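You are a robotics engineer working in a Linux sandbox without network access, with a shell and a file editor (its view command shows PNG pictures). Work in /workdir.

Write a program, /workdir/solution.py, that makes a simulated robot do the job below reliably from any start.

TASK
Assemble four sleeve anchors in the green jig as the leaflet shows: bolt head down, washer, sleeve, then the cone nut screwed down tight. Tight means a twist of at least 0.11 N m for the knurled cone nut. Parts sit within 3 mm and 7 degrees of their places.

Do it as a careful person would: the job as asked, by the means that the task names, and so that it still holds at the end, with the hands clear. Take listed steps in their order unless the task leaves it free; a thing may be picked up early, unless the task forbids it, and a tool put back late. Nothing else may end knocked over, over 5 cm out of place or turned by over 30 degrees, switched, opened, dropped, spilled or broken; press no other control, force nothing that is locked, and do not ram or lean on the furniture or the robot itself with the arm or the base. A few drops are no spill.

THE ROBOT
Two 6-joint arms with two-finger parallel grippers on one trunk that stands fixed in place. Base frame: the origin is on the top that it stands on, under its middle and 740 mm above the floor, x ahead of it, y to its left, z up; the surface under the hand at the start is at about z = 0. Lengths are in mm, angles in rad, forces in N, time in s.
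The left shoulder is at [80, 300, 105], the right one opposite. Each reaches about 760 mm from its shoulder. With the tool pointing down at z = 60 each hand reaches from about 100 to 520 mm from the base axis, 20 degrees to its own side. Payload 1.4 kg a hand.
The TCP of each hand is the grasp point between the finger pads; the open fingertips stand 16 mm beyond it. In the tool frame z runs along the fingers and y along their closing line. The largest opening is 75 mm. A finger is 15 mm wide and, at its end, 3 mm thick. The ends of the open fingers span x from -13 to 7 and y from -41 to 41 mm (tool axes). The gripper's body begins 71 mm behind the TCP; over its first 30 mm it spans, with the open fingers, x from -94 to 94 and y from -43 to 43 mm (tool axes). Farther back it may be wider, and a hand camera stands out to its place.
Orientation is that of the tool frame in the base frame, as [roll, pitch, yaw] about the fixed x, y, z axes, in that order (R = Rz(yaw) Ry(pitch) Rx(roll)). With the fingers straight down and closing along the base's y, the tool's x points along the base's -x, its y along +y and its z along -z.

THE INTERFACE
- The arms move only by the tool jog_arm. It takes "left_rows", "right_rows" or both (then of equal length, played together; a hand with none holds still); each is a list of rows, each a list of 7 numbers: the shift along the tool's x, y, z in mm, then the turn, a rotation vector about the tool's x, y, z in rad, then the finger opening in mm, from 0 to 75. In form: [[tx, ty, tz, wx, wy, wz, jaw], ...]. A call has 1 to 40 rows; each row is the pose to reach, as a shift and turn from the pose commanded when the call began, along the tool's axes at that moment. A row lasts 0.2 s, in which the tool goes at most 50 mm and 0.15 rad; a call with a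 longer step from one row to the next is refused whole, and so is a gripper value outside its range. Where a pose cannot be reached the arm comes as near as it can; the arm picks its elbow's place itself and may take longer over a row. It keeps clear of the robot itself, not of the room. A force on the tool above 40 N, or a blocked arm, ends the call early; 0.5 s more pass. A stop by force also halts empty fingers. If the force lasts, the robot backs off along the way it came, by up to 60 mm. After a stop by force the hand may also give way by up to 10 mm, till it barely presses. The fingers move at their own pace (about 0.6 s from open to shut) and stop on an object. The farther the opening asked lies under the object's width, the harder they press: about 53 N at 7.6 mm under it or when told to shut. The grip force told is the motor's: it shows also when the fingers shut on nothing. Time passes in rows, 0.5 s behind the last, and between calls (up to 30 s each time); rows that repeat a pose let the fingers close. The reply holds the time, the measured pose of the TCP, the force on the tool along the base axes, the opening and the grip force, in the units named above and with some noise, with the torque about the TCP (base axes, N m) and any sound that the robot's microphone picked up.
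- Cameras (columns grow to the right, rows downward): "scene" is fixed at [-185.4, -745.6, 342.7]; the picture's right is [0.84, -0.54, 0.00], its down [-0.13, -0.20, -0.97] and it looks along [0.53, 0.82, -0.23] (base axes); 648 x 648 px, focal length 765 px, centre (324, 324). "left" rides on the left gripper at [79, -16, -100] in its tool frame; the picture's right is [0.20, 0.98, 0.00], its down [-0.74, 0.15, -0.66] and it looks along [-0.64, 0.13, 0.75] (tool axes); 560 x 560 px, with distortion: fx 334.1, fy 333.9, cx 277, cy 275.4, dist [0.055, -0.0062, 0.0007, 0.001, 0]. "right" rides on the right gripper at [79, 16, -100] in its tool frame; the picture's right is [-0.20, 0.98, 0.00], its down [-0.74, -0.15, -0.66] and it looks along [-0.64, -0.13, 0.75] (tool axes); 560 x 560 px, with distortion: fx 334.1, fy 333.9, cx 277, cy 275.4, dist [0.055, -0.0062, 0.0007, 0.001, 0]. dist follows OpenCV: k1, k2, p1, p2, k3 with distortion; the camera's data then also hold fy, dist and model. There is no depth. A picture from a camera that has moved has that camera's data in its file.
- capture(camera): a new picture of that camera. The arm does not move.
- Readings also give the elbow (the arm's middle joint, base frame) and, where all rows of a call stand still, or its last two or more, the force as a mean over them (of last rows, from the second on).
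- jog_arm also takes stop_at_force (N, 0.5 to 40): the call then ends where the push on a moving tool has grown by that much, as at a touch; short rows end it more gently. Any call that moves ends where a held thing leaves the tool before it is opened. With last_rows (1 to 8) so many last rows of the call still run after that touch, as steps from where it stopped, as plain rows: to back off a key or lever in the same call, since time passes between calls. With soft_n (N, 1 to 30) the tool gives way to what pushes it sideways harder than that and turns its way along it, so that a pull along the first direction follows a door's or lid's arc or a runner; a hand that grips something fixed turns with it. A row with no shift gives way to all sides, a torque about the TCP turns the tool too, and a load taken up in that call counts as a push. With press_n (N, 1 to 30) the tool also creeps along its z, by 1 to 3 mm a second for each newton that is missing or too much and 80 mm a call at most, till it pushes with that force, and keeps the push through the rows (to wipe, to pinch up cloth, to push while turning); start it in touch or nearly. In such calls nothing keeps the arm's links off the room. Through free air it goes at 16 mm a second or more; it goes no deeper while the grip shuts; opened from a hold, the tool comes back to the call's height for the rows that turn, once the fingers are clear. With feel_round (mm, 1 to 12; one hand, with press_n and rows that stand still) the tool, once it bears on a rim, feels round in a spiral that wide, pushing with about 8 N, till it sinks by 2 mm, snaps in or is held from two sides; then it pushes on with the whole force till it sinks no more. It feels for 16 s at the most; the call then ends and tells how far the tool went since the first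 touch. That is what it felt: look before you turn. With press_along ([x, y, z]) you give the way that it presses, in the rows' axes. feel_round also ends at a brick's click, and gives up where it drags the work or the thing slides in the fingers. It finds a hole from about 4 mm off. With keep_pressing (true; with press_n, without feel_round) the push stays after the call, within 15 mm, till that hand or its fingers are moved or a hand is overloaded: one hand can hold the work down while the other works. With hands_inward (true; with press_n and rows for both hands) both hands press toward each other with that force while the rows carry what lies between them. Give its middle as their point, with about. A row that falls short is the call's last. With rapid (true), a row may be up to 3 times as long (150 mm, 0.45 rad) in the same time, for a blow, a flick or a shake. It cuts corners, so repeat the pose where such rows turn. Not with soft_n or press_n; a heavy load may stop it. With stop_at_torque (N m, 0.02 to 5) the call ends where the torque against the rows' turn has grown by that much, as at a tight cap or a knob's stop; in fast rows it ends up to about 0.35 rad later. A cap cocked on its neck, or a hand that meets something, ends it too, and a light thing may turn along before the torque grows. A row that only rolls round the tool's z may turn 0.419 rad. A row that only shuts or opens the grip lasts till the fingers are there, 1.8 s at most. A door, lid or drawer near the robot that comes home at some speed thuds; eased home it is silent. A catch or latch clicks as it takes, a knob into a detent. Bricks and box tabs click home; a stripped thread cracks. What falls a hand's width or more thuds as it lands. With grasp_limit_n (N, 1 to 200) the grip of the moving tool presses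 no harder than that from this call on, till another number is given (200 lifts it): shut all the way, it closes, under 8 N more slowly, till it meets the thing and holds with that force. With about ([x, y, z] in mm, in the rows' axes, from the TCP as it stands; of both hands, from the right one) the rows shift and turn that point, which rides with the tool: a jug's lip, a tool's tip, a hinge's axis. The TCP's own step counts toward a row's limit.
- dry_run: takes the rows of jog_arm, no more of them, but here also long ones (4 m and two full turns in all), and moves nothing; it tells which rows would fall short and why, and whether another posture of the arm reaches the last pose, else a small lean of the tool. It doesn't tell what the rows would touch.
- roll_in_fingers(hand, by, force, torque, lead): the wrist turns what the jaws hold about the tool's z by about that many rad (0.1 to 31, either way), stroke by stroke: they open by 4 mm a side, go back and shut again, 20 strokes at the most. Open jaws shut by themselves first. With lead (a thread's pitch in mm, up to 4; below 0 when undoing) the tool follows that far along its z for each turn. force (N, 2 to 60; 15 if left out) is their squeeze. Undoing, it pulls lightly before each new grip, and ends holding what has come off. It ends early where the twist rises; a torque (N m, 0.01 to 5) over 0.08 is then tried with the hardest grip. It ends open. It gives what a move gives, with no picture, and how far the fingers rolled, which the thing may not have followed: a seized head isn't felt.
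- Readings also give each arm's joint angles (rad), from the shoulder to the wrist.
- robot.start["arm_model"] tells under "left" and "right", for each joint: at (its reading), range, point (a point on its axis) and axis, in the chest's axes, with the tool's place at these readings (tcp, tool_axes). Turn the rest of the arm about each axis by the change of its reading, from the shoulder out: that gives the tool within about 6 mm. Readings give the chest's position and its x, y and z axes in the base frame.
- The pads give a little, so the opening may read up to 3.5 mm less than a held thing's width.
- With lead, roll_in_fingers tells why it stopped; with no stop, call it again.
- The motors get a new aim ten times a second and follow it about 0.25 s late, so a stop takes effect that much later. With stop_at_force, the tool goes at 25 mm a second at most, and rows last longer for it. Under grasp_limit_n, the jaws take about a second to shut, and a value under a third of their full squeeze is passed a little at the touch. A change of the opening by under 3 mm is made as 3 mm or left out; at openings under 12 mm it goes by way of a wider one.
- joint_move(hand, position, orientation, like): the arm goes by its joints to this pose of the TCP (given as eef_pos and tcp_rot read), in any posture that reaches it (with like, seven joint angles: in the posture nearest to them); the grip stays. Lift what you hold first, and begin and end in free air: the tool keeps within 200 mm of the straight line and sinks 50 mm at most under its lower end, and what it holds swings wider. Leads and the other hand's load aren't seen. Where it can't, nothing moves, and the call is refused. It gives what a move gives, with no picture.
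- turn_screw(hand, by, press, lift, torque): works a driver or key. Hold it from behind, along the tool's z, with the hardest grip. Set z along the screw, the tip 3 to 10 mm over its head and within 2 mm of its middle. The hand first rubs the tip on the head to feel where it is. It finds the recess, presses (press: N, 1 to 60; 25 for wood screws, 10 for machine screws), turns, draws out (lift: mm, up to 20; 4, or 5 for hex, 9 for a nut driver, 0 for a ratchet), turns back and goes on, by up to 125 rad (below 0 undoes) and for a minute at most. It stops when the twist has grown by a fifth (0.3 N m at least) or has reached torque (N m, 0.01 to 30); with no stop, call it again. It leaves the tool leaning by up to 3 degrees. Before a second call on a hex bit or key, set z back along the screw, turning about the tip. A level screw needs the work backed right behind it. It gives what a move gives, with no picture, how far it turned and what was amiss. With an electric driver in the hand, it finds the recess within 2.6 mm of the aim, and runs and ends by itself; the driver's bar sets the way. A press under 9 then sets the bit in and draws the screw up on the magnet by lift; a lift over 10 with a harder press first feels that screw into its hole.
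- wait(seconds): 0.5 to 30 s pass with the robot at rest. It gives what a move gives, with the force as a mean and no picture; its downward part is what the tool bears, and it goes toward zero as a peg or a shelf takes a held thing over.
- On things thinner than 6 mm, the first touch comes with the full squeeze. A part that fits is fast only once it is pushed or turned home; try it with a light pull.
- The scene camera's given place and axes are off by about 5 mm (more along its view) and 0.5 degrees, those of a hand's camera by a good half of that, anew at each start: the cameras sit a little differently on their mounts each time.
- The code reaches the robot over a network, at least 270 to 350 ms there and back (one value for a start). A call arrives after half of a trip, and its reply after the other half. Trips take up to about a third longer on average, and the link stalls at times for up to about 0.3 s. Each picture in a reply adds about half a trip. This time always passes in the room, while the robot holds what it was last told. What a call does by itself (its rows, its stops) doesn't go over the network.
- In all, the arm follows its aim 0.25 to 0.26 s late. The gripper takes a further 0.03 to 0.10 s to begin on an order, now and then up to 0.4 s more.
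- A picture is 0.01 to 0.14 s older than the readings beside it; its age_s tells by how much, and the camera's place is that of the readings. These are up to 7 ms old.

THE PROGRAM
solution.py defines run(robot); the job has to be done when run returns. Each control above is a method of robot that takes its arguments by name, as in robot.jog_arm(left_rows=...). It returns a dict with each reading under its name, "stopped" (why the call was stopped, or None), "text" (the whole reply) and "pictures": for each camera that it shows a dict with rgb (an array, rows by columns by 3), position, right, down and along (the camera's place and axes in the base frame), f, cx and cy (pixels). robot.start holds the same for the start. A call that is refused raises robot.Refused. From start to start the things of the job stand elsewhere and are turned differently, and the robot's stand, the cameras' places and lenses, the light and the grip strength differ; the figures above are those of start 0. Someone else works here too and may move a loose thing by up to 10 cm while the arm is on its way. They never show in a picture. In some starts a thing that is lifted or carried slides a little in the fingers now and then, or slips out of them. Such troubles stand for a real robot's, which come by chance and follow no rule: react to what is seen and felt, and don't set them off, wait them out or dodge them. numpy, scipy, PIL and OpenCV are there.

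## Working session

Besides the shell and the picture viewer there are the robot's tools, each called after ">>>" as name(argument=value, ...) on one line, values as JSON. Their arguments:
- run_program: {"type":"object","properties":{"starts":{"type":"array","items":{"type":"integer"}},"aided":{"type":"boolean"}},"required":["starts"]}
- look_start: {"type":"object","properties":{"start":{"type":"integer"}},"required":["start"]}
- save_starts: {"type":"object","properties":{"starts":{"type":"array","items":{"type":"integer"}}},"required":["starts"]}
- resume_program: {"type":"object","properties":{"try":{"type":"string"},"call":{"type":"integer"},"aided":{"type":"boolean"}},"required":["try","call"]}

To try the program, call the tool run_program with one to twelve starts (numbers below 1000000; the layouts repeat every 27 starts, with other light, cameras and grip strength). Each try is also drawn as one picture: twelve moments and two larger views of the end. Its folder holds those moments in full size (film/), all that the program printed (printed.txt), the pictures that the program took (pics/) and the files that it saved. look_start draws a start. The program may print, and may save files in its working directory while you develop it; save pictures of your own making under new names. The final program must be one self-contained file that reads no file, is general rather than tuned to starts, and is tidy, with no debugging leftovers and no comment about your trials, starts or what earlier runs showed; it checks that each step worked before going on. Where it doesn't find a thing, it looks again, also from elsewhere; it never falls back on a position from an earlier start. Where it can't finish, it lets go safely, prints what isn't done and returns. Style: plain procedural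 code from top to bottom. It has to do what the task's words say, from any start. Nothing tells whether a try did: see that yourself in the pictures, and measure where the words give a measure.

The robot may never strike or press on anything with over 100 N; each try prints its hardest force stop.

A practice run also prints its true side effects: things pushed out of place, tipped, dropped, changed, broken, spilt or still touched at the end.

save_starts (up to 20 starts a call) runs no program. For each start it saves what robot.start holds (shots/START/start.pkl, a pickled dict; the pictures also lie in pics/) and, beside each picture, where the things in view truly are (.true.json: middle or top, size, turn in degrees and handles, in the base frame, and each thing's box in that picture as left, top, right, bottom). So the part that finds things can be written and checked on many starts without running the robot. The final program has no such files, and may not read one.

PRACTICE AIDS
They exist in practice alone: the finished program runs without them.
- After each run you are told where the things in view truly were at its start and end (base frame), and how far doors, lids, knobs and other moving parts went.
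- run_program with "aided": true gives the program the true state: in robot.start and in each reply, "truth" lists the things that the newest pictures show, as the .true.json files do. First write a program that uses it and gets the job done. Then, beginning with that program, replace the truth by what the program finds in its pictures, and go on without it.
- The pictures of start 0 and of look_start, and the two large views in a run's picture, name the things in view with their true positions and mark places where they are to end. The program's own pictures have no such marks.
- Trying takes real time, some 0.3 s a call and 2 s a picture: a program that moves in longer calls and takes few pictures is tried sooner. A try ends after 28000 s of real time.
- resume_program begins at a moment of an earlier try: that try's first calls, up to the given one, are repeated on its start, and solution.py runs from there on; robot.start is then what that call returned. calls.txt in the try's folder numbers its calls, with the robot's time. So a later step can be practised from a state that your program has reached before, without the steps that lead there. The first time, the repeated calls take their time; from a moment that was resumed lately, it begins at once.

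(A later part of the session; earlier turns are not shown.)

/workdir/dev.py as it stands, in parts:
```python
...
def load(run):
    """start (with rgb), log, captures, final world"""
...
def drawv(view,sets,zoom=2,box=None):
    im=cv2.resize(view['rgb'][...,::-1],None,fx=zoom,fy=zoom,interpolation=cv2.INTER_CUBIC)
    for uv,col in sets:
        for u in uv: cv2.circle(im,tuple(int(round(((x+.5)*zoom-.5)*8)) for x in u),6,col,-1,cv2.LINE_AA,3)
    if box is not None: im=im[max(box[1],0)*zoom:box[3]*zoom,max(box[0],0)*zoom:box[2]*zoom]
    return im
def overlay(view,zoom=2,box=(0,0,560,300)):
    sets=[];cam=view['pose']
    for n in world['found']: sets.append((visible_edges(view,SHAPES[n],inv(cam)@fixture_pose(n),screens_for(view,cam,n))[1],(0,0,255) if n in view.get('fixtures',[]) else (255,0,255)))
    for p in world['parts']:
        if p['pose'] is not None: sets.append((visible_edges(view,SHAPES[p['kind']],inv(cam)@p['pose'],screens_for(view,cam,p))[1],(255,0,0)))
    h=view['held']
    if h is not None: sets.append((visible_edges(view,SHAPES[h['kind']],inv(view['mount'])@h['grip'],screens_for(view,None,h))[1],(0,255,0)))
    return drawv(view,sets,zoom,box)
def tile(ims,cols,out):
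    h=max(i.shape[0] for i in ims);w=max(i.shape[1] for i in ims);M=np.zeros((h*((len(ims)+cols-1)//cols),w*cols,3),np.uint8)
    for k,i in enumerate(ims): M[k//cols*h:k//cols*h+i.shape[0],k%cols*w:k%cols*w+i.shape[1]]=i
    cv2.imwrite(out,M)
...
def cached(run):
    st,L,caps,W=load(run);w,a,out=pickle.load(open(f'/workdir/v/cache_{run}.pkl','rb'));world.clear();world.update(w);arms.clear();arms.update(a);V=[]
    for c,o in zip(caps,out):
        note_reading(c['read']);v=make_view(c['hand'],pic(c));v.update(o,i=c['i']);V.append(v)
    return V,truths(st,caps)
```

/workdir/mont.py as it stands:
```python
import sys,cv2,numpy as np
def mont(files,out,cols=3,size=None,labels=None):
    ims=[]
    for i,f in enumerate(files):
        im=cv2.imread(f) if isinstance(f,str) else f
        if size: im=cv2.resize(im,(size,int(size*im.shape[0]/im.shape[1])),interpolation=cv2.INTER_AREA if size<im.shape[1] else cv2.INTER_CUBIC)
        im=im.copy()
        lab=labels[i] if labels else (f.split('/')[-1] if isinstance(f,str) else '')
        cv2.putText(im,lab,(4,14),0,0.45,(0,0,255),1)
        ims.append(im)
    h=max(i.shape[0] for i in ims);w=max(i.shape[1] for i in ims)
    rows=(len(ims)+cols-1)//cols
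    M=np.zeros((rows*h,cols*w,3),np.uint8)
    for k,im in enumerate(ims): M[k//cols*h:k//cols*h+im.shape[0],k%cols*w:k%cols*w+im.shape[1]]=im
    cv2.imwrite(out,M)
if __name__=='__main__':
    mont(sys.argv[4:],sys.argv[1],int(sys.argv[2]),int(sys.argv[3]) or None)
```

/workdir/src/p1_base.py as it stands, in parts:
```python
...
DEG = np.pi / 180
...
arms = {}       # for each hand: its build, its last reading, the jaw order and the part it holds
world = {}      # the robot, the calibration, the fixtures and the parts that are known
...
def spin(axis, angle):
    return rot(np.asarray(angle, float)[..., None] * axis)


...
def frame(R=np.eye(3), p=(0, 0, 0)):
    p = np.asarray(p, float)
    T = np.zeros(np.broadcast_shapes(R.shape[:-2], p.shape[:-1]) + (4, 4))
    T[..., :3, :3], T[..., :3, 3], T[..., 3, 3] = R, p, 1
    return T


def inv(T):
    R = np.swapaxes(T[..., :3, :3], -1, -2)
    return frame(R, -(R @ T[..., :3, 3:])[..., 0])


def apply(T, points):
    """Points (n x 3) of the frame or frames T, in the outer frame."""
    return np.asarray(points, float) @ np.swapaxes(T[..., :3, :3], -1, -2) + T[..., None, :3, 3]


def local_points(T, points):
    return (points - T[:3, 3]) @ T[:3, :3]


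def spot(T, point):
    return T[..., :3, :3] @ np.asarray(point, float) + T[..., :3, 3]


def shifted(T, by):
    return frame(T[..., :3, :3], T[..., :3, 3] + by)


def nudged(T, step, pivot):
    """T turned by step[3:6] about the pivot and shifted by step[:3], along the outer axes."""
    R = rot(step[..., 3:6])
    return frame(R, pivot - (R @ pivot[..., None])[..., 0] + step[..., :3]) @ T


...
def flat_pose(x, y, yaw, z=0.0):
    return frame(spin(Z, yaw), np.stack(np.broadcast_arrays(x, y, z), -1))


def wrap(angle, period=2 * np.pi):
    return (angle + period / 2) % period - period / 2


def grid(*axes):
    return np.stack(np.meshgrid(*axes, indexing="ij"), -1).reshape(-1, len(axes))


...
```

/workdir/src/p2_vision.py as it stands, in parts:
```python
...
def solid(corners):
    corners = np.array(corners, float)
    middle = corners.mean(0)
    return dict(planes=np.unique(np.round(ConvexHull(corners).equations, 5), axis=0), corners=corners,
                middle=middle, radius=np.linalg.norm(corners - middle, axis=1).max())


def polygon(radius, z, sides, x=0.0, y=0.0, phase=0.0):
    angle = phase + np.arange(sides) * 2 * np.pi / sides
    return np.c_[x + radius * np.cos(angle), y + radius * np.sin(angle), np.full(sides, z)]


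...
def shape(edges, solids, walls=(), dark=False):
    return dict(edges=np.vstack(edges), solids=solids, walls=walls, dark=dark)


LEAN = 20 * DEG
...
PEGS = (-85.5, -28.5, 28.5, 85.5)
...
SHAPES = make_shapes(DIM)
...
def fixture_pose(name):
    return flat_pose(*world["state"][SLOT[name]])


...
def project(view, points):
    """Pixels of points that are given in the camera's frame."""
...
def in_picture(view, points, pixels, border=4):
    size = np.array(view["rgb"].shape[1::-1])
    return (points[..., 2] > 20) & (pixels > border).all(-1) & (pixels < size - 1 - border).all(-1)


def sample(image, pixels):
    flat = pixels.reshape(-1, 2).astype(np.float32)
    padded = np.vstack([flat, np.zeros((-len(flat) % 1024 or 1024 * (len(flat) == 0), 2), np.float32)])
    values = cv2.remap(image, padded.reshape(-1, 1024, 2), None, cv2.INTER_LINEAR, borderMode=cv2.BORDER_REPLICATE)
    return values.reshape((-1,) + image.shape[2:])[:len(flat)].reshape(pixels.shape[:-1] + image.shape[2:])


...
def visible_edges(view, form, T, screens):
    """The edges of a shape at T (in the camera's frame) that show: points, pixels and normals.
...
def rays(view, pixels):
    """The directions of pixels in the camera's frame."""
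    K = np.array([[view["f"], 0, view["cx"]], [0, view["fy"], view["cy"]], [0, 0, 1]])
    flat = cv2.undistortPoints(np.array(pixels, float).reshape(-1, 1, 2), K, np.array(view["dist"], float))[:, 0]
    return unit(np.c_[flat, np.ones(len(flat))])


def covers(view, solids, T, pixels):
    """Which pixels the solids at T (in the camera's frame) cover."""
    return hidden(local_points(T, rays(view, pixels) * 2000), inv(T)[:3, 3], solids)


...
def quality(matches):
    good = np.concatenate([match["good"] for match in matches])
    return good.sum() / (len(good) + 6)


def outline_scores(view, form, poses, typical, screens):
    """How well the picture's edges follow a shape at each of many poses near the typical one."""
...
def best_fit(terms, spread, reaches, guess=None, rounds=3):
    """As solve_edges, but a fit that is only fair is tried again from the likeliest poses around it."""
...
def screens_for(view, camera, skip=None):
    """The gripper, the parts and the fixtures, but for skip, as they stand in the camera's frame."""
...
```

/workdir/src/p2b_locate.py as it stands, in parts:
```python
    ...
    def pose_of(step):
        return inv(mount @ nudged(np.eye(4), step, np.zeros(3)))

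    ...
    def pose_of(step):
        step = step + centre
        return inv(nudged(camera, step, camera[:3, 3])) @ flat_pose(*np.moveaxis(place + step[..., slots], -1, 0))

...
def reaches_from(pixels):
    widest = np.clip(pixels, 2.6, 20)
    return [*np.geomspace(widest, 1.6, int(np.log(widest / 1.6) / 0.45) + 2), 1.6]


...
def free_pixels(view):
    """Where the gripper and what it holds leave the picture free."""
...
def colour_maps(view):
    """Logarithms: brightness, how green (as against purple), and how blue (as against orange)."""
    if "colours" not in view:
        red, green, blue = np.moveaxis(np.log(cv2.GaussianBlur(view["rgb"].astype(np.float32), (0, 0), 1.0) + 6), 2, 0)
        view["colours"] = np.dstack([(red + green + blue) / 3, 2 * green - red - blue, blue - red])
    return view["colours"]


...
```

View /workdir/v/a.png

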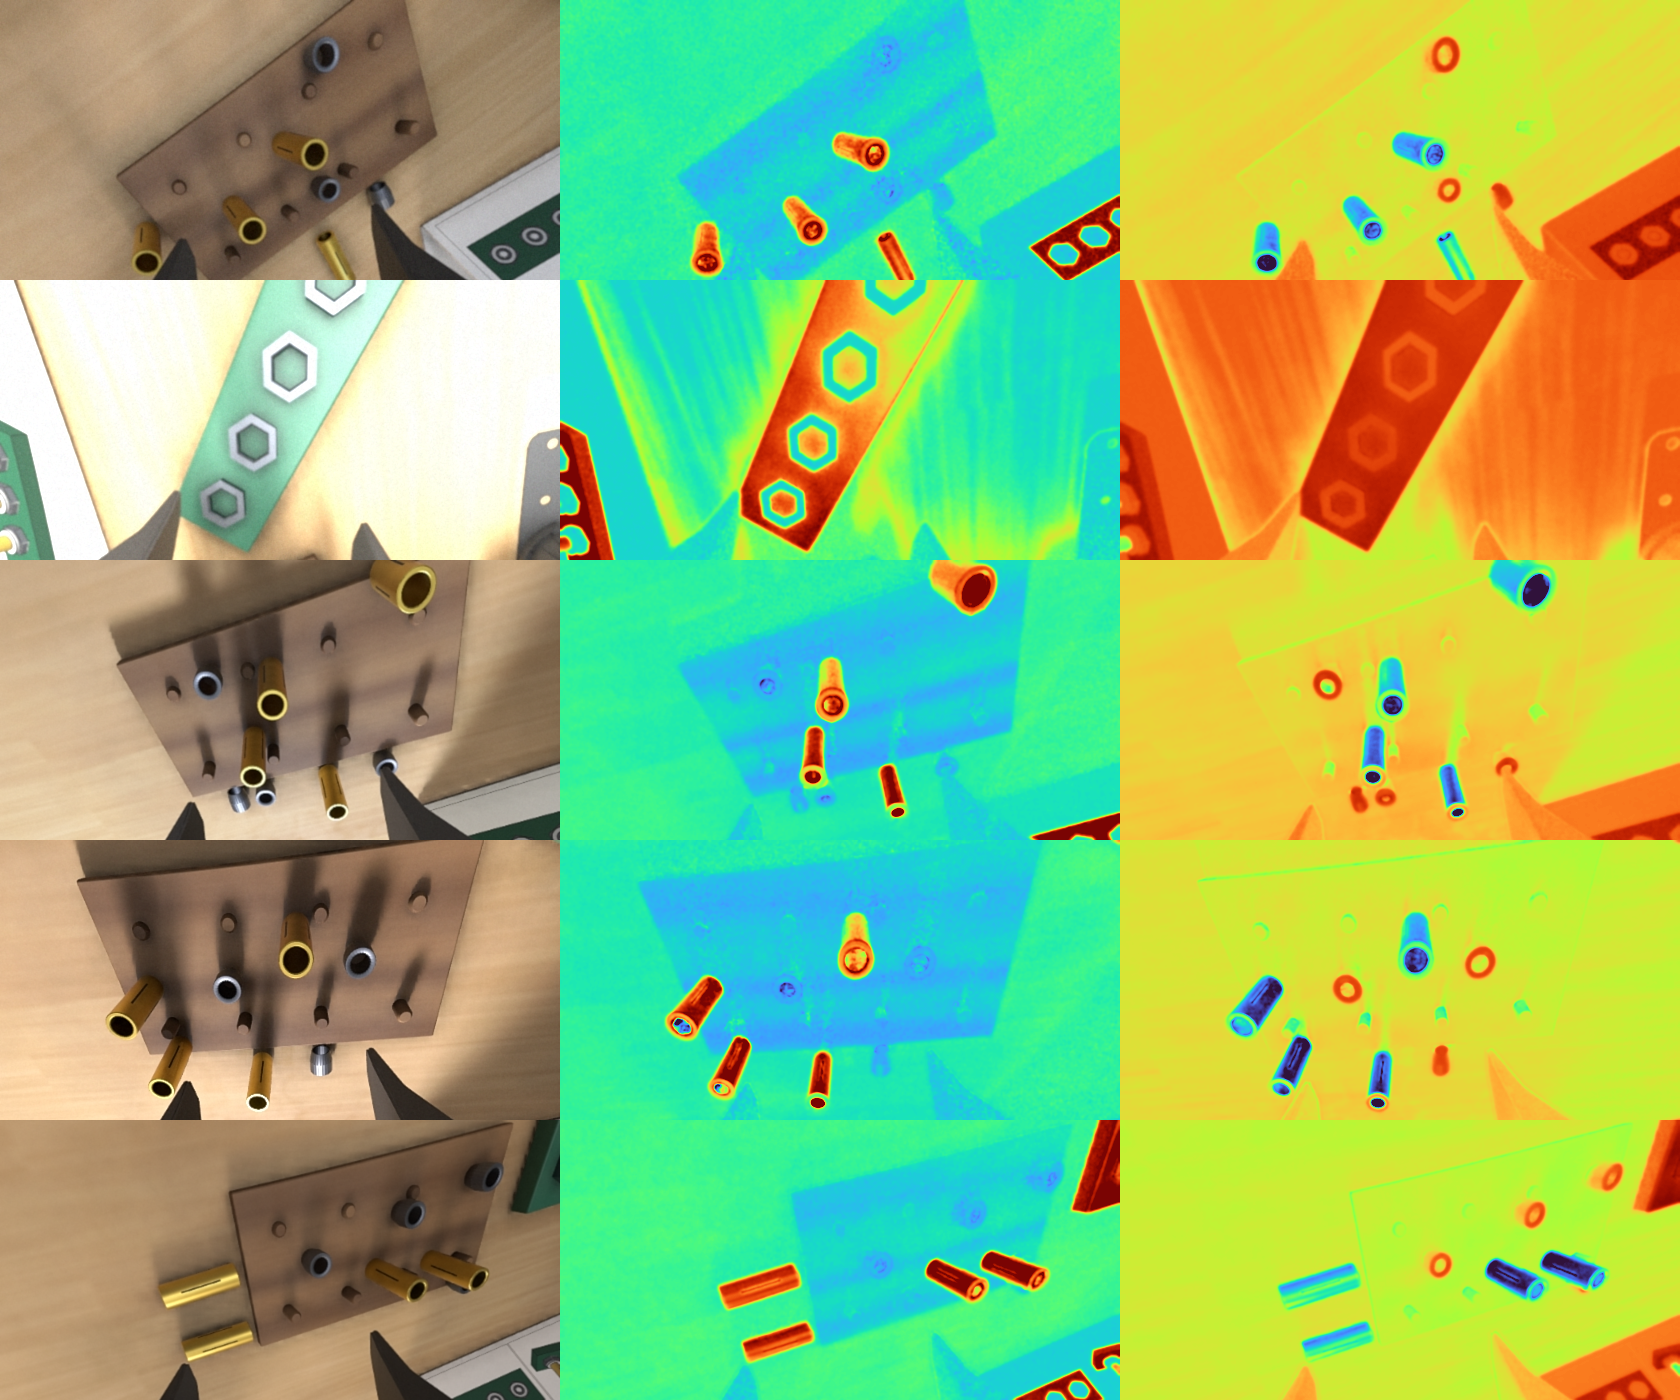

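```bash
cd /workdir && cat > src/p2c_parts.py <<'EOF'


# ---------------------------------------------------------------- parts in pictures

KINDS = ("bolt", "washer", "sleeve", "nut")
LENGTH = {"bolt": 80.4, "washer": 4.0, "sleeve": 58.0, "nut": 20.0}
RADIUS = {"bolt": 6.0, "washer": 14.9, "sleeve": 8.85, "nut": 9.17}
TOPS = {"jig": [(0, 105, 35, 20.0)], "rack": [(0, 115, 60, 12.0), (32, 110, 20, 28.0)], "board": [(0, 115, 60, 12.0)]}


def support(points):
    """The height of what lies under points: the table, or a fixture's top."""
    height = np.zeros(len(points))
    for name in world["found"]:
        local = local_points(fixture_pose(name), points)
        for y, a, b, top in TOPS[name]:
            height[(np.abs(local[:, 0]) < a) & (np.abs(local[:, 1] - y) < b)] = top
    return height


def middle(kind, pose):
    return spot(pose, [0, 0, LENGTH[kind] / 2])


def upright(pose):
    return pose[2, 2] > 0.9


def turned_over(kind, pose):
    return pose @ frame(spin(X, np.pi), [0, 0, LENGTH[kind]])


def rest_poses(kind):
    """The ways that a part can rest on a top, each with its height there and a point that shows its colour."""
    yaws = np.arange(0, 60 if kind == "bolt" else 1, 15) * DEG
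    poses = [(frame(spin(Z, yaw)), LENGTH[kind]) for yaw in yaws]
    if kind == "nut":
        poses.append((turned_over(kind, np.eye(4)), 0.0))
    if kind != "washer":
        droop, high = (2.8 * DEG, 9.9) if kind == "bolt" else (0.0, RADIUS[kind])
        lying = frame(spin(Y, np.pi / 2 + droop), [0, 0, high])
        yaws = np.arange(0, 180 if kind == "sleeve" else 360, {"bolt": 5, "sleeve": 7.5, "nut": 18}[kind]) * DEG
        poses += [(frame(spin(Z, yaw)) @ lying, LENGTH[kind] / 2) for yaw in yaws]
    return poses


def part_spread(kind, pose, shift, lean=0.4 * DEG):
    """How far a resting part may be from a pose: across, in height, and turned about its middle."""
    yaw = 8 * DEG if kind == "bolt" or abs(pose[2, 2]) < 0.5 else 1e-3
    return np.diag(np.array([shift, shift, 0.6, lean, lean, yaw]) ** 2)


def part_term(view, kind, pose, skip=None):
    back, pivot = inv(view["pose"]), middle(kind, pose)
    return view, SHAPES[kind], lambda step: back @ nudged(pose, step, pivot), screens_for(view, view["pose"], skip)


def fit_part(views, kind, pose, shift, skip=None, lean=0.4 * DEG):
    """Fit a part near a pose to pictures. Gives its pose, the fit's quality and the share of it that shows."""
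    terms = [part_term(view, kind, pose, skip) for view in views]
    counts = [len(visible_edges(view, form, pose_of(np.zeros(6)), screens)[0]) for view, form, pose_of, screens in terms]
    terms = [term for term, count in zip(terms, counts) if count >= 18]
    if not terms:
        return pose, 0.0, 0.0
    scale = max(view["f"] / np.linalg.norm(view["pose"][:3, 3] - pose[:3, 3]) for view, *_ in terms)
    step, _, matches = best_fit(terms, part_spread(kind, pose, shift, lean), reaches_from(2 * shift * scale), rounds=int(shift > 1))
    return nudged(pose, step, middle(kind, pose)), quality(matches), sum(counts) / FULL_COUNT[kind]


FULL_COUNT = {"bolt": 100, "washer": 80, "sleeve": 100, "nut": 80}


def tint(view, kind):
    """How much each pixel looks like the metal of a kind of part."""
    bright, green, blue = np.moveaxis(colour_maps(view), 2, 0)
    if kind == "sleeve":
        return np.clip(np.minimum((green - 0.2) / 0.12, (-0.5 - blue) / 0.2), 0, 1)
    wood_bright, wood_blue = (cv2.medianBlur(np.uint8(np.clip(layer * 40 + shift, 0, 255)), 81) / 40 - shift / 40
                              for layer, shift in ((bright, 0), (blue, 128)))
    stands_out = np.maximum(np.minimum(blue - wood_blue - 0.1, blue + 0.42) / 0.12,
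                            np.minimum(np.abs(bright - wood_bright) - 0.25, blue + 0.2) / 0.1)
    return np.clip(np.minimum(stands_out, (0.22 - green) / 0.08), 0, 1).astype(np.float32)


def unexplained(view, kind):
    """The pixels (every second one) that have a kind's colour where nothing known stands."""
    rows, columns = view["rgb"].shape[:2]
    pixels = grid(np.arange(0, columns, 2), np.arange(0, rows, 2))
    pixels = pixels[(tint(view, kind) * free_pixels(view))[pixels[:, 1], pixels[:, 0]] > 0.6]
    mask, camera = np.zeros((rows // 2, columns // 2), np.uint8), view["pose"]
    if len(pixels):
        way = rays(view, pixels) @ camera[:3, :3].T
        floor = camera[:3, 3] - way * (camera[2, 3] - 15) / np.minimum(way[:, 2:], -1e-3)
        keep = (way[:, 2] < -0.55) & (floor[:, 0] > 0) & (np.linalg.norm(floor[:, :2], axis=1) < 800)
        for arm in arms.values():
            keep &= np.linalg.norm(floor[:, :2] - arm["foot"][:2] + [20, 0], axis=1) > 75
        if world["leaflet"] is not None:
            keep &= (np.abs(local_points(world["leaflet"], floor)[:, :2] - [400, 0]) > [404, 215]).any(1)
        known = [(SHAPES[part["kind"]]["solids"], part["pose"]) for part in world["parts"] if part["pose"] is not None]
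        known += [(SHAPES["jig"]["solids"][1:], fixture_pose("jig"))] * ("jig" in world["found"] and kind != "sleeve")
        for solids, pose in known:
            for offset in ((2, 2), (2, -2), (-2, 2), (-2, -2)):
                if keep.any():
                    keep[keep] = ~covers(view, solids, inv(camera) @ pose, pixels[keep] + offset)
        mask[pixels[keep, 1] // 2, pixels[keep, 0] // 2] = 1
    return mask


def part_guesses(view, kind, pixels):
    """The likeliest resting poses of a part that shows at some of the pixels."""
    camera, guesses = view["pose"], []
    way = rays(view, pixels) @ camera[:3, :3].T
    for rest, along in rest_poses(kind):
        mark = spot(rest, [0, 0, along])
        for height in (0.0, 12.0, 20.0, 28.0):
            poses = shifted(rest, camera[:3, 3] - way * (camera[2, 3] - height - mark[2]) / way[:, 2:] - mark)
            poses = inv(camera) @ poses[support(middle(kind, poses)) == height]
            if len(poses):
                scores = outline_scores(view, SHAPES[kind], poses, poses[len(poses) // 2], [])
                guesses.append((scores.max(), camera @ poses[scores.argmax()]))
    guesses.sort(key=lambda guess: -guess[0])
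    standing = [pose for _, pose in guesses if abs(pose[2, 2]) > 0.5][:3]
    lying = [pose for _, pose in guesses if abs(pose[2, 2]) < 0.5][:3]
    return standing + lying + [turned_over(kind, pose) for pose in lying[:1] if kind == "nut"]


def tint_share(views, kind, pose):
    """How much of a part at a pose has its colour."""
    points = apply(pose, np.vstack([polygon(0.8 * RADIUS[kind], share * LENGTH[kind], 8) for share in (0.1, 0.5, 0.75, 1)]))
    values = []
    for view in views:
        local = local_points(view["pose"], points)
        pixels = project(view, local)
        shows = in_picture(view, local, pixels) & (sample(free_pixels(view), pixels) > 0.9)
        values += list(sample(tint(view, kind), pixels[shows]))
    return np.mean(values) if values else 0.0


def is_free(kind, pose):
    """Whether no known part stands in the room that a part at this pose needs."""
    def core(kind, pose):
        return apply(pose, np.outer(np.linspace(0.15, 0.85, 6), Z * LENGTH[kind]))

    return all(np.linalg.norm(core(kind, pose)[:, None] - core(part["kind"], part["pose"]), axis=2).min() > 11
               for part in world["parts"] if part["pose"] is not None)


def add_part(kind, pose):
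    part = dict(kind=kind, pose=pose, socket=None)
    world["parts"].append(part)
    return part


def count_of(kind):
    return sum(part["kind"] == kind for part in world["parts"])


def rack_places(kind):
    y, z = {"bolt": (32.0, 12.0), "washer": (-32.0, 21.0)}[kind]
    return [fixture_pose("rack") @ frame(p=[x, y, z]) for x in PEGS]


def find_parts(views, kind):
    """Add the parts of a kind that the pictures show, till there are four."""
    for pose in rack_places(kind) if kind in ("bolt", "washer") and "rack" in world["found"] else []:
        if count_of(kind) < 4 and is_free(kind, pose):
            pose, good, shown = fit_part(views, kind, pose, 0.7)
            world.setdefault("dbg", []).append((kind, "slot", round(good, 2), round(shown, 1)))
            if good > 0.45 and shown > 0.6:
                add_part(kind, pose)
    for view in views:
        for _ in range(2):
            if count_of(kind) == 4:
                return
            mask, before = unexplained(view, kind), count_of(kind)
            count, labels = cv2.connectedComponents(cv2.dilate(mask, cv2.getStructuringElement(cv2.MORPH_ELLIPSE, (7, 7))))
            sizes = np.bincount(labels[mask > 0], minlength=count)
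            for label in [label for label in np.argsort(-sizes)[:7] if 10 < sizes[label] < 2500]:
                pixels = np.argwhere(labels == label)[:, ::-1] * 2.0
                fits = [fit_part([view], kind, pose, 1.0) for pose in part_guesses(view, kind, pixels)]
                fits = [fit_part(views, kind, pose, 1.0) for pose, good, shown in fits if good > 0.45 and is_free(kind, pose)]
                if fits and count_of(kind) < 4:
                    pose, good, shown = max(fits, key=lambda fit: fit[1] * min(fit[2], 1.2) ** 0.3)
                    share = tint_share(views, kind, pose)
                    world.setdefault("dbg", []).append((kind, round(good, 2), round(shown, 1), round(share, 2), pose[2, 2].round(), middle(kind, pose).round()))
                    if good > 0.55 and shown > 0.8 and share > (0.5 if kind == "sleeve" else 0.2):
                        add_part(kind, pose)
            if count_of(kind) == before:
                break


def fit_grip(view, part, shift, pitch):
    """Fit a held part to a picture. Gives its pose in the tool's frame and the fit's quality."""
    grip, back, pivot = part["grip"], inv(view["mount"]), np.array([0, 0, 8.0])
    axes = np.eye(6)
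    axes[3:, 3:] = np.c_[np.cross(Y, grip[:3, 2]), Y, grip[:3, 2]]
    sizes = np.array([shift, 0.35, shift, 0.6 * DEG, pitch, 6 * DEG if part["kind"] == "bolt" else 1e-3])
    term = view, SHAPES[part["kind"]], lambda step: back @ nudged(grip, step, pivot), screens_for(view, None, part)
    step, _, matches = best_fit([term], axes * sizes ** 2 @ axes.T, reaches_from(5 * shift))
    return nudged(grip, step, pivot), quality(matches)
EOF
python - <<'EOF'
s=open('/workdir/src/p2c_parts.py').read()
s=s.replace('''    bright, green, blue = np.moveaxis(colour_maps(view), 2, 0)
    if kind == "sleeve":
        return np.clip(np.minimum((green - 0.2) / 0.12, (-0.5 - blue) / 0.2), 0, 1)
    wood_bright, wood_blue = (cv2.medianBlur(np.uint8(np.clip(layer * 40 + shift, 0, 255)), 81) / 40 - shift / 40
                              for layer, shift in ((bright, 0), (blue, 128)))
    stands_out = np.maximum(np.minimum(blue - wood_blue - 0.1, blue + 0.42) / 0.12,
                            np.minimum(np.abs(bright - wood_bright) - 0.25, blue + 0.2) / 0.1)
    return np.clip(np.minimum(stands_out, (0.22 - green) / 0.08), 0, 1).astype(np.float32)
''','''    if "tints" not in view:
        bright, green, blue = np.moveaxis(colour_maps(view), 2, 0)
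        wood_bright, wood_blue = (cv2.medianBlur(np.uint8(np.clip(layer * 40 + shift, 0, 255)), 81) / 40 - shift / 40
                                  for layer, shift in ((bright, 0), (blue, 128)))
        stands_out = np.maximum(np.minimum(blue - wood_blue - 0.1, blue + 0.42) / 0.12,
                                np.minimum(np.abs(bright - wood_bright) - 0.25, blue + 0.2) / 0.1)
        steel, brass = np.minimum(stands_out, (0.22 - green) / 0.08), np.minimum((green - 0.2) / 0.12, (-0.5 - blue) / 0.2)
        view["tints"] = np.clip([steel, brass], 0, 1).astype(np.float32)
    return view["tints"][int(kind == "sleeve")]
''')
open('/workdir/src/p2c_parts.py','w').write(s)
EOF
cat > t15.py <<'EOF'
exec(open('/workdir/dev.py').read())
NAME={'bolt':'hex bolt','washer':'broad washer','sleeve':'anchor sleeve','nut':'knurled cone nut'}
verbose='-v' in sys.argv
for run in [a for a in sys.argv[1:] if a!='-v']:
    V,T=cached(run);t0=time.time();j=list(T['anchor jig'].values())[0];J=fixture_pose('jig')
    d=wrap(j['yaw']*DEG-world['state'][50],np.pi);M=flat_pose(*j['centre'][:2],d)@flat_pose(*-J[:2,3],0)
    for kind in KINDS:
        fx='rack' if kind in('bolt','washer') else 'board'
        vs=sorted([v for v in V if fx in v['fixtures']],key=lambda v:np.linalg.norm(v['pose'][:2,3]-fixture_pose(fx)[:2,3]))[:4]
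        world['dbg']=[];find_parts(vs,kind);out=[]
        for p in world['parts']:
            if p['kind']==kind:
                m=spot(M,middle(kind,p['pose']));t=min(T[NAME[kind]].values(),key=lambda t:np.linalg.norm(t['centre']-m))
                ax=spin(Z,(t['yaw']-90)*DEG)[:,0] if t['tilt'] else Z;ang=np.degrees(np.arccos(np.clip(ax@M[:3,:3]@p['pose'][:3,2],-1,1)))
                out.append('%.0f/%.0f%s'%(np.linalg.norm(t['centre']-m),ang,'L' if t['tilt'] else ''))
        print(run,kind,out,'q',[float(x[2] if x[1]=='slot' else x[1]) for x in world['dbg']])
        if verbose:
            for x in world['dbg']: print('   ',*x)
    print('  time %.0f'%(time.time()-t0))
EOF
export OMP_NUM_THREADS=1; python t15.py 009_start0 -v
```

```text
009_start0 bolt ['2/0', '2/0', '1/0', '1/0'] q [0.69, 0.78, 0.73, 0.68]
    bolt slot 0.69 2.3
    bolt slot 0.78 2.5
    bolt slot 0.73 1.4
    bolt slot 0.68 1.9
009_start0 washer ['2/0', '2/0', '2/0', '0/0'] q [0.64, 0.68, 0.69, 0.72]
    washer slot 0.64 3.0
    washer slot 0.68 3.6
    washer slot 0.69 2.7
    washer slot 0.72 2.1
009_start0 sleeve ['2/0', '2/0', '3/0', '2/0'] q [0.68, 0.87, 0.78, 0.82]
    sleeve 0.68 4.0 0.78 1.0 [ 339. -222.   29.]
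    sleeve 0.87 3.5 0.82 1.0 [ 235. -246.   42.]
    sleeve 0.78 4.1 0.73 1.0 [ 279. -273.   42.]
    sleeve 0.82 1.8 0.94 1.0 [ 204. -166.   41.]
009_start0 nut ['3/0', '2/0', '2/0', '2/179L'] q [0.74, 0.74, 0.43, 0.47, 0.43, 0.5, 0.47, 0.48, 0.82, 0.44, 0.5, 0.47, 0.48, 0.44, 0.76]
    nut 0.74 3.8 0.7 1.0 [ 336. -282.   10.]
    nut 0.74 3.2 0.81 1.0 [ 226. -288.   22.]
    nut 0.43 0.8 0.66 -0.0 [  92. -215.    9.]
    nut 0.47 3.3 0.64 -1.0 [ 331. -307.   10.]
    nut 0.43 0.8 0.66 -0.0 [  92. -215.    9.]
    nut 0.5 2.9 0.43 0.0 [ 329. -308.    9.]
    nut 0.47 1.2 0.2 0.0 [ 411. -133.    9.]
    nut 0.48 0.8 0.62 -0.0 [  92. -216.    9.]
    nut 0.82 3.6 0.56 1.0 [ 336. -173.   11.]
    nut 0.44 1.2 0.19 1.0 [483. -62.  10.]
    nut 0.5 2.9 0.43 0.0 [ 329. -308.    9.]
    nut 0.47 1.2 0.2 0.0 [ 411. -133.    9.]
    nut 0.48 0.8 0.62 -0.0 [  92. -216.    9.]
    nut 0.44 1.2 0.19 1.0 [483. -62.  10.]
    nut 0.76 3.5 0.87 0.0 [ 336. -309.    9.]
  time 7
```

```bash
cd /workdir && export OMP_NUM_THREADS=1; (python t15.py 009_start{1,4,5,6,7} > /tmp/a.txt &  python t15.py 009_start{8,9,10,11,15,22} > /tmp/b.txt; wait); cat /tmp/a.txt /tmp/b.txt | cut -c5-170 | sed "s/'//g"
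```

```text
start1 bolt [0/0, 1/0, 1/0, 1/0] q [0.73, 0.72, 0.77, 0.77]
start1 washer [0/0, 0/0, 1/0, 0/0] q [0.68, 0.74, 0.75, 0.79]
start1 sleeve [1/0, 1/0, 1/0, 1/0] q [0.87, 0.84, 0.8, 0.86]
start1 nut [0/0, 87/90, 1/0, 229/90] q [0.41, 0.72, 0.79, 0.76, 0.67]
me 4
start4 bolt [1/0, 1/0, 1/0, 1/0] q [0.72, 0.73, 0.77, 0.73]
start4 washer [1/0, 1/0, 1/0, 0/0] q [0.73, 0.78, 0.77, 0.79]
start4 sleeve [1/0, 1/0, 1/0L, 1/1L] q [0.82, 0.83, 0.46, 0.73, 0.46, 0.46, 0.73]
start4 nut [1/0, 1/0, 1/0, 1/0] q [0.8, 0.85, 0.77, 0.46, 0.41, 0.8]
me 6
start5 bolt [2/0, 1/0, 1/0, 1/0] q [0.8, 0.81, 0.83, 0.81]
start5 washer [1/0, 1/0, 1/0, 1/0] q [0.77, 0.82, 0.83, 0.81]
start5 sleeve [2/0, 3/0, 1/0, 2/0] q [0.87, 0.84, 0.76, 0.86]
start5 nut [2/0, 2/0, 2/0L, 1/0] q [0.54, 0.44, 0.84, 0.8, 0.74, 0.54, 0.44, 0.47, 0.36, 0.86]
me 7
start6 bolt [2/0, 1/0, 1/0, 1/0] q [0.82, 0.81, 0.83, 0.78]
start6 washer [1/0, 2/0, 1/0, 1/0] q [0.72, 0.73, 0.78, 0.82]
start6 sleeve [1/0, 2/0, 1/0, 3/178L] q [0.76, 0.76, 0.84, 0.64]
start6 nut [1/0, 1/2L, 2/0, 2/179L] q [0.5, 0.33, 0.76, 0.77, 0.84, 0.5, 0.33, 0.81]
me 5
start7 bolt [0/0, 1/0, 1/0, 1/0] q [0.79, 0.79, 0.76, 0.82]
start7 washer [1/0, 1/0, 0/0, 1/0] q [0.73, 0.79, 0.77, 0.78]
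start7 sleeve [0/0, 0/0, 2/3L, 1/0] q [0.78, 0.8, 0.55, 0.73]
start7 nut [0/180L, 1/0, 44/0, 0/0] q [0.77, 0.47, 0.77, 0.38, 0.47, 0.38, 0.78, 0.84]
me 5
start8 bolt [0/0, 1/0, 1/0, 1/0] q [0.72, 0.73, 0.67, 0.72]
start8 washer [1/0, 1/0, 1/0, 0/0] q [0.6, 0.66, 0.69, 0.75]
start8 sleeve [0/0, 2/178L, 1/0] q [0.69, 0.54, 0.59, 0.84, 0.54, 0.53, 0.54]
start8 nut [67/0, 1/0, 1/0, 1/0] q [0.49, 0.83, 0.88, 0.49, 0.38, 0.83, 0.33, 0.75]
me 7
start9 bolt [2/0, 1/0, 1/0, 1/0] q [0.71, 0.74, 0.7, 0.65]
start9 washer [2/0, 1/0, 1/0, 1/0] q [0.72, 0.74, 0.77, 0.8]
start9 sleeve [2/1L, 1/0, 1/0, 1/0] q [0.69, 0.78, 0.85, 0.86]
start9 nut [1/0, 1/1L, 207/90, 1/0] q [0.81, 0.79, 0.33, 0.33, 0.4, 0.37, 0.49, 0.56, 0.69]
me 6
start10 bolt [3/0, 3/0, 2/0, 2/0] q [0.51, 0.53, 0.53, 0.56]
start10 washer [2/0, 3/0, 2/0, 2/0] q [0.58, 0.49, 0.48, 0.55]
start10 sleeve [1/0, 2/180L, 2/0, 2/0] q [0.79, 0.77, 0.8, 0.76]
start10 nut [1/0, 2/0L, 1/0, 1/0] q [0.44, 0.76, 0.85, 0.74, 0.43, 0.44, 0.43, 0.8]
me 5
start11 bolt [3/0, 3/0, 2/0, 2/0] q [0.82, 0.79, 0.73, 0.76]
start11 washer [3/0, 3/0, 2/0, 1/0] q [0.76, 0.77, 0.81, 0.8]
start11 sleeve [1/2L, 2/0, 2/0, 2/0] q [0.63, 0.82, 0.8, 0.63]
start11 nut [53/90, 2/0, 1/0, 3/180L] q [0.87, 0.78, 0.5, 0.5, 0.87, 0.54, 0.54, 0.73]
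me 7
start15 bolt [4/0, 3/0, 2/0, 2/0] q [0.79, 0.8, 0.72, 0.8]
start15 washer [3/0, 3/0, 2/0, 2/0] q [0.8, 0.83, 0.82, 0.82]
start15 sleeve [2/0, 2/0, 3/180L, 2/0] q [0.79, 0.87, 0.67, 0.77]
start15 nut [2/0, 2/0, 1/0, 3/180L] q [0.85, 0.88, 0.46, 0.64, 0.46, 0.64, 0.78, 0.81]
me 5
start22 bolt [0/0, 1/0, 0/0, 0/0] q [0.57, 0.64, 0.65, 0.62]
start22 washer [1/0, 1/0, 1/0, 1/0] q [0.66, 0.65, 0.64, 0.66]
start22 sleeve [1/0, 2/180L, 1/0, 1/0] q [0.78, 0.61, 0.76, 0.75]
start22 nut [0/0, 1/178L, 1/0, 1/1L] q [0.74, 0.67, 0.77, 0.69]
me 3
```

```bash
cd /workdir && cat > t16.py <<'EOF'
exec(open('/workdir/dev.py').read())
ims=[];z=[]
for run in sys.argv[1:]:
    V,T=cached('009_start'+run)
    vs=sorted([v for v in V if 'board' in v['fixtures']],key=lambda v:np.linalg.norm(v['pose'][:2,3]-fixture_pose('board')[:2,3]))[:4]
    for kind in ('sleeve','nut'): find_parts(vs,kind)
    print(run,len(T['knurled cone nut']),[middle(p['kind'],p['pose']).round() for p in world['parts'] if p['kind']=='nut'])
    ims+=[label(overlay(v,1,(0,0,560,280)),run) for v in vs[:3]]
    for p in world['parts']:
        if p['kind']=='nut' and not upright(p['pose']):
            for v in vs[:3]:
                u=project(v,local_points(v['pose'],middle('nut',p['pose']))).astype(int)
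                if 25<u.min() and u.max()<535: z.append(label(overlay(v,4,(u[0]-23,u[1]-23,u[0]+23,u[1]+23)),run))
tile(ims,3,'v/a.png');tile(z,9,'v/b.png')
EOF
python t16.py 1 7 8 9 11
```

```text
1 3 [array([253., -71.,  22.]), array([336., -96.,   9.]), array([ 261., -157.,   22.]), array([478., -33.,   9.])]
7 3 [array([354., -53.,   9.]), array([ 298., -195.,   22.]), array([255., -46.,  22.]), array([213., -59.,  22.])]
8 3 [array([228.,  -8.,  22.]), array([246., -87.,  22.]), array([216.,  59.,  22.]), array([300.,  64.,  22.])]
9 4 [array([ 257., -242.,   22.]), array([ 338., -327.,    9.]), array([ 428., -129.,    9.]), array([ 267., -318.,   22.])]
11 3 [array([181., -37.,   9.]), array([336., -59.,  10.]), array([210.,   7.,  22.]), array([ 334., -149.,    9.])]
```

View /workdir/v/a.png

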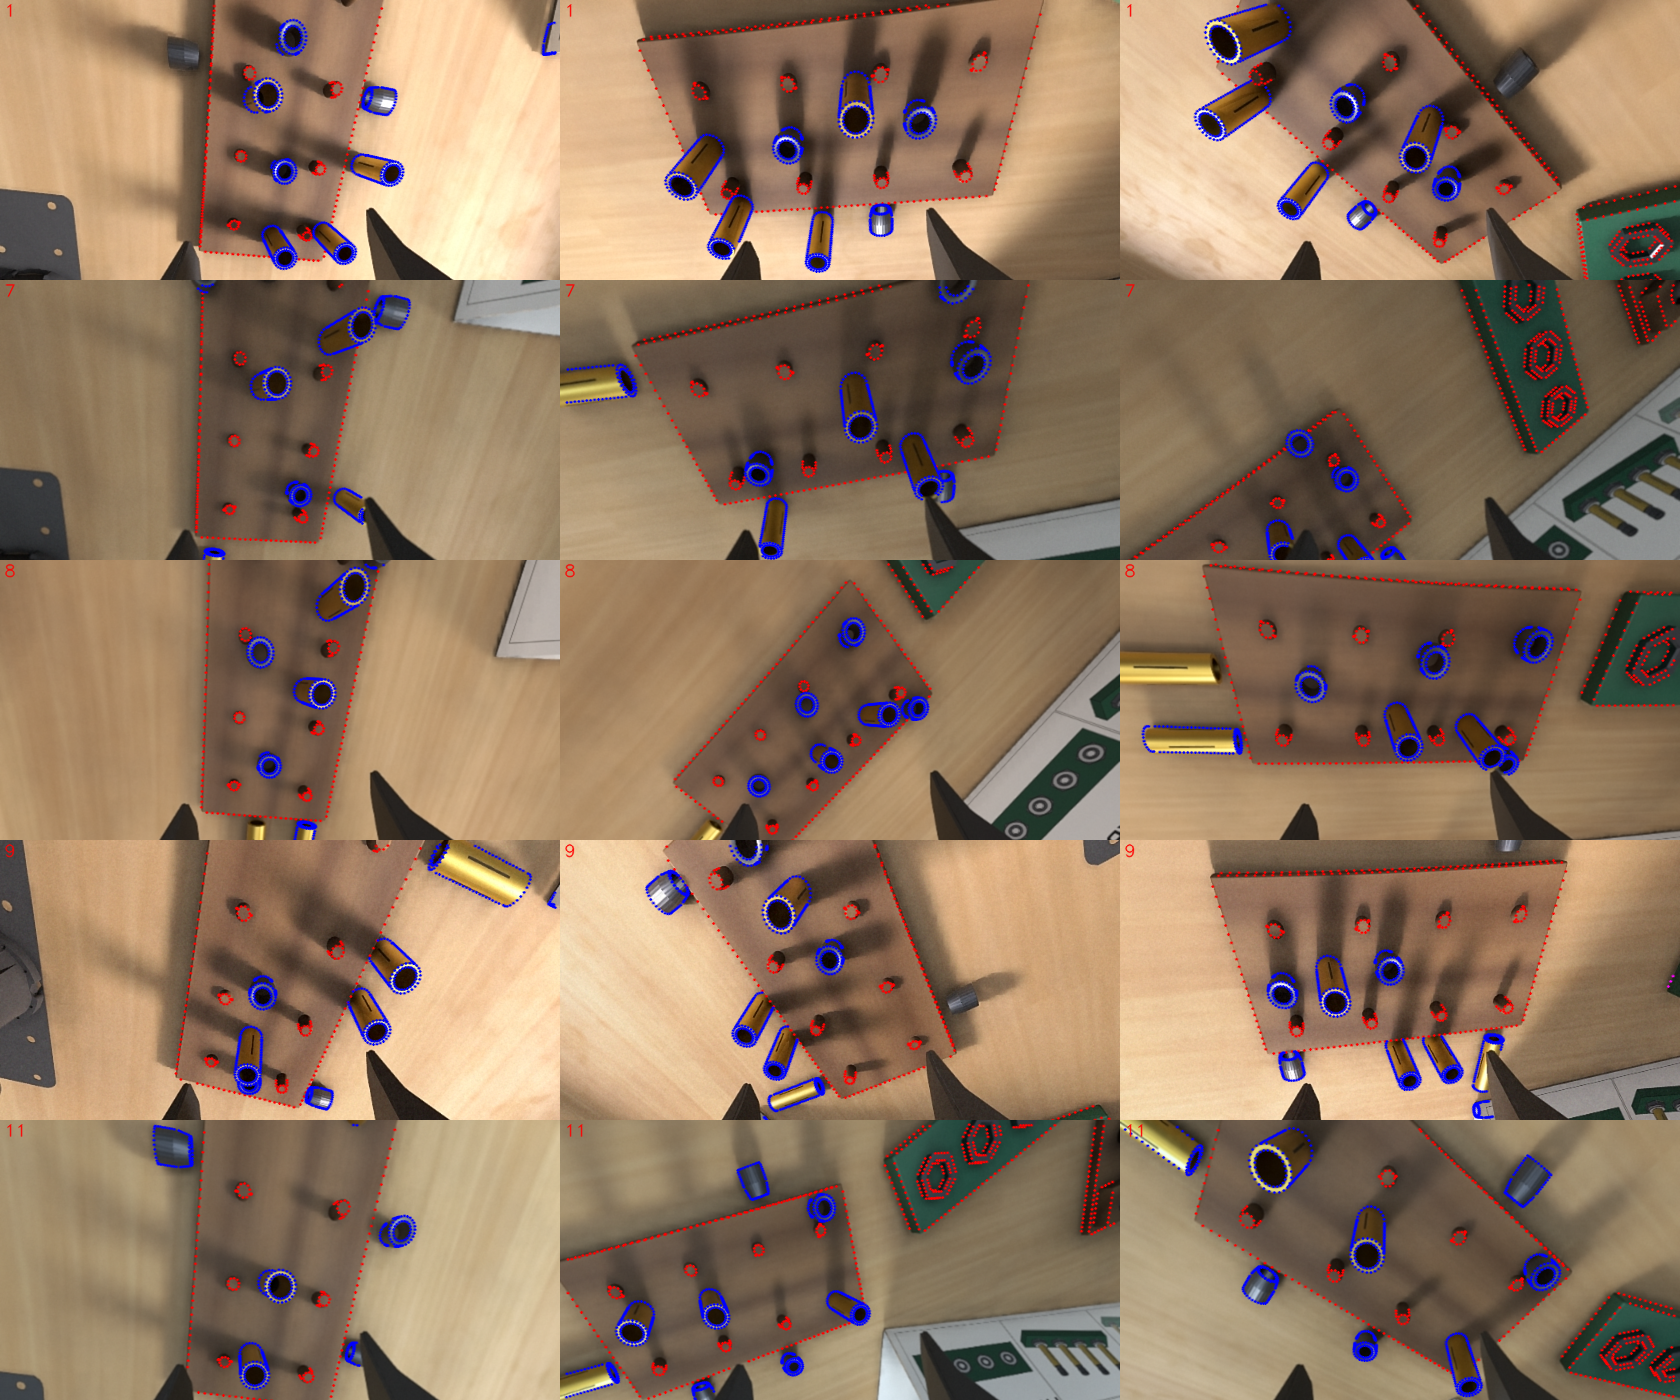

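View /workdir/v/b.png

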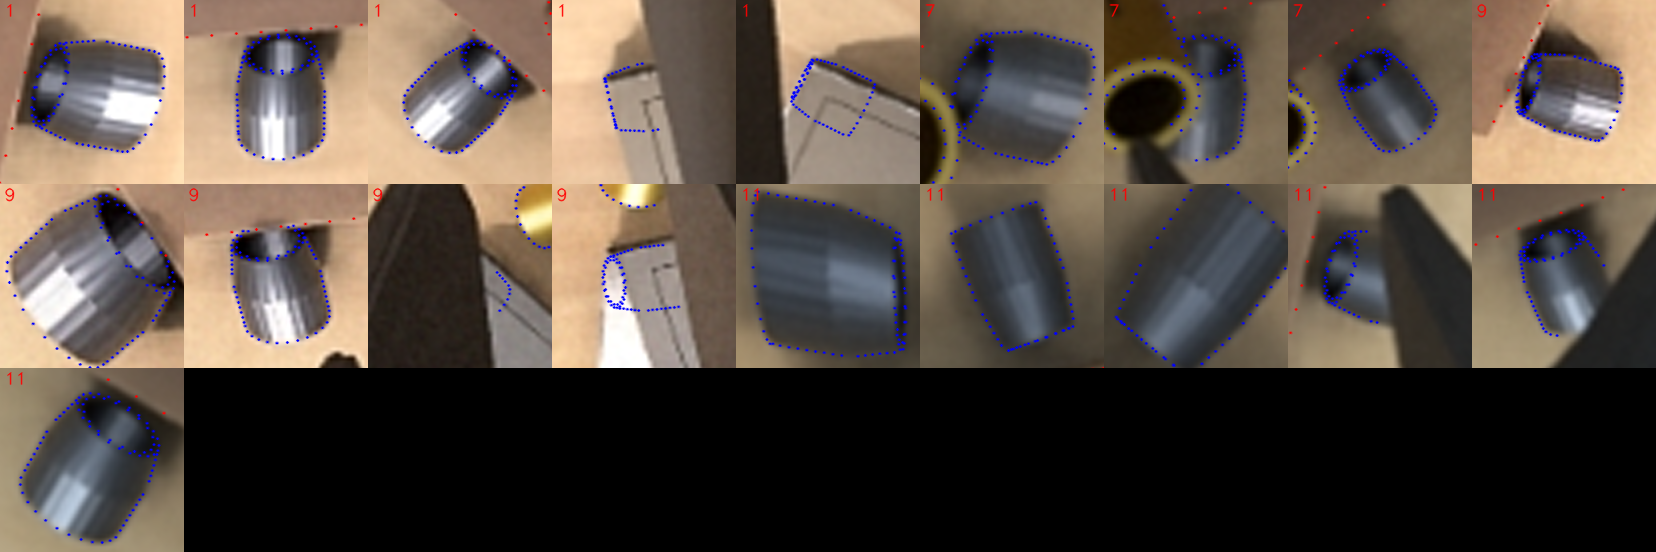

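```bash
cd /workdir && python - <<'EOF'
s=open('/workdir/src/p2b_locate.py').read()
s+='''


def find_leaflet(views):
    """Find the leaflet's stand: paper on its face, and wood before it and beside it."""
    slope, across, up = spin(Y, LEAN), np.linspace(-195, 195, 27), np.linspace(5, 130, 9)
    paper = np.vstack([grid([0], across, [3, 9, 25, 60]), grid([0], [-204, -195, 195, 204], up)]) @ slope.T
    wood = np.vstack([grid([-3, -9, -20], across, [0]), grid([0], [-225, -216, 216, 225], up) @ slope.T])
    points, signs = np.vstack([paper, wood]), np.r_[np.ones(len(paper)), -np.ones(len(wood))]
    maps = [np.clip((colour_maps(view)[..., 2] + 0.24) / 0.08, -1, 1) * (view["rgb"].min(2) < 235) * free_pixels(view) for view in views]
    place, scatter = np.array([430.0, 0, 0]), np.array([70, 220, 0.25])
    for count in (6000, 1500, 800, 500, 300, 300):
        places = place + world["random"].normal(size=(count, 3)) * scatter
        scores, room = np.zeros(count), apply(flat_pose(*places.T), points)
        for view, paperness in zip(views, maps):
            local = local_points(view["pose"], room)
            pixels = project(view, local)
            near = np.linalg.norm(local, axis=-1) < 2 * view["pose"][2, 3]
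            scores += (sample(paperness.astype(np.float32), pixels) * in_picture(view, local, pixels) * near) @ signs
        place, scatter = places[scores.argmax()], scatter * [0.4, 0.35, 0.4]
    if scores.max() > 100:
        world["leaflet"] = flat_pose(*place)
    return scores.max()
'''
open('/workdir/src/p2b_locate.py','w').write(s)
s=open('/workdir/src/p2c_parts.py').read()
s=s.replace('''            keep &= (np.abs(local_points(world["leaflet"], floor)[:, :2] - [400, 0]) > [404, 215]).any(1)
''','')
s=s.replace('''        if world["leaflet"] is not None:
        known =''','''        known =''')
s=s.replace('''        for solids, pose in known:''','''        known += [([LEAFLET], world["leaflet"])] * (world["leaflet"] is not None)
        for solids, pose in known:''')
s=s.replace('''def support(points):''','''def support(points):''').replace('''

def support(''','''LEAFLET = solid(np.vstack([grid([-5, 200], [-220, 220], [0]), grid([92], [-220, 220], [270])]))


def support(''',1).replace('''12.0)]}
LEAFLET''','''12.0)]}
LEAFLET''')
open('/workdir/src/p2c_parts.py','w').write(s)
EOF
sed -n 1,14p src/p2c_parts.py
cat > t17.py <<'EOF'
exec(open('/workdir/dev.py').read())
ims=[]
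for run in sys.argv[1:]:
    V,T=cached('009_start'+run);t=time.time()
    vs=[v for v in V if v['hand']=='left'][:2]+[v for v in V if v['hand']=='right'][:2]
    s=find_leaflet(vs);Lf=world['leaflet']
    tr=[t for f in glob.glob(f'shots/{run}/pics/*.true.json') for t in (lambda d:d if isinstance(d,list) else d.get('things'))(json.load(open(f))) if 'leaflet' in t['name']][:1]
    J=fixture_pose('jig');j=list(T['anchor jig'].values())[0];d=wrap(j['yaw']*DEG-world['state'][50],np.pi);M=flat_pose(*j['centre'][:2],d)@flat_pose(*-J[:2,3],0)
    print(run,round(s),spot(M@Lf,[96.5,0,0])[:2],round(np.degrees(np.arctan2((M@Lf)[1,0],(M@Lf)[0,0]))-90,1),[(t['centre'],t['yaw']) for t in tr],'%.1fs'%(time.time()-t))
    P=apply(Lf,np.vstack([grid([0],np.linspace(-210,210,60),[0]),grid([0],[-210,210],np.linspace(0,282,40))])@spin(Y,LEAN).T)
    for v in (vs[1],vs[3]): ims.append(cv2.resize(drawv(v,[(project(v,local_points(v['pose'],P)),(0,0,255))],1),None,fx=.5,fy=.5,interpolation=cv2.INTER_AREA))
tile(ims,6,'v/a.png')
EOF
python t17.py 0 1 4 5 6 7 8 9 10 11 15 22
```

```text
# ---------------------------------------------------------------- parts in pictures

KINDS = ("bolt", "washer", "sleeve", "nut")
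LENGTH = {"bolt": 80.4, "washer": 4.0, "sleeve": 58.0, "nut": 20.0}
RADIUS = {"bolt": 6.0, "washer": 14.9, "sleeve": 8.85, "nut": 9.17}
TOPS = {"jig": [(0, 105, 35, 20.0)], "rack": [(0, 115, 60, 12.0), (32, 110, 20, 28.0)], "board": [(0, 115, 60, 12.0)]}
LEAFLET = solid(np.vstack([grid([-5, 200], [-220, 220], [0]), grid([92], [-220, 220], [270])]))


def support(points):
    """The height of what lies under points: the table, or a fixture's top."""
    height = np.zeros(len(points))
0 393 [474.5   83.62] -82.5 [] 1.1s
1 320 [514.49 183.23] -73.5 [] 1.0s
4 298 [501.31 181.5 ] -93.2 [] 1.0s
5 399 [515.57  39.16] -87.4 [] 0.9s
6 399 [485.73 156.67] -91.6 [([482.0, 155.0, 133.0], -92.0)] 1.0s
7 404 [490.77 163.35] -87.0 [] 0.9s
8 325 [520.6  231.66] -85.5 [] 1.0s
9 380 [494.72  73.73] -83.4 [] 1.0s
10 311 [522.01 262.65] -90.6 [] 0.9s
11 284 [494.49 233.94] -104.5 [] 0.9s
15 359 [516.77  40.22] -102.4 [] 1.0s
22 187 [515.13 103.81] -97.5 [] 1.0s
```

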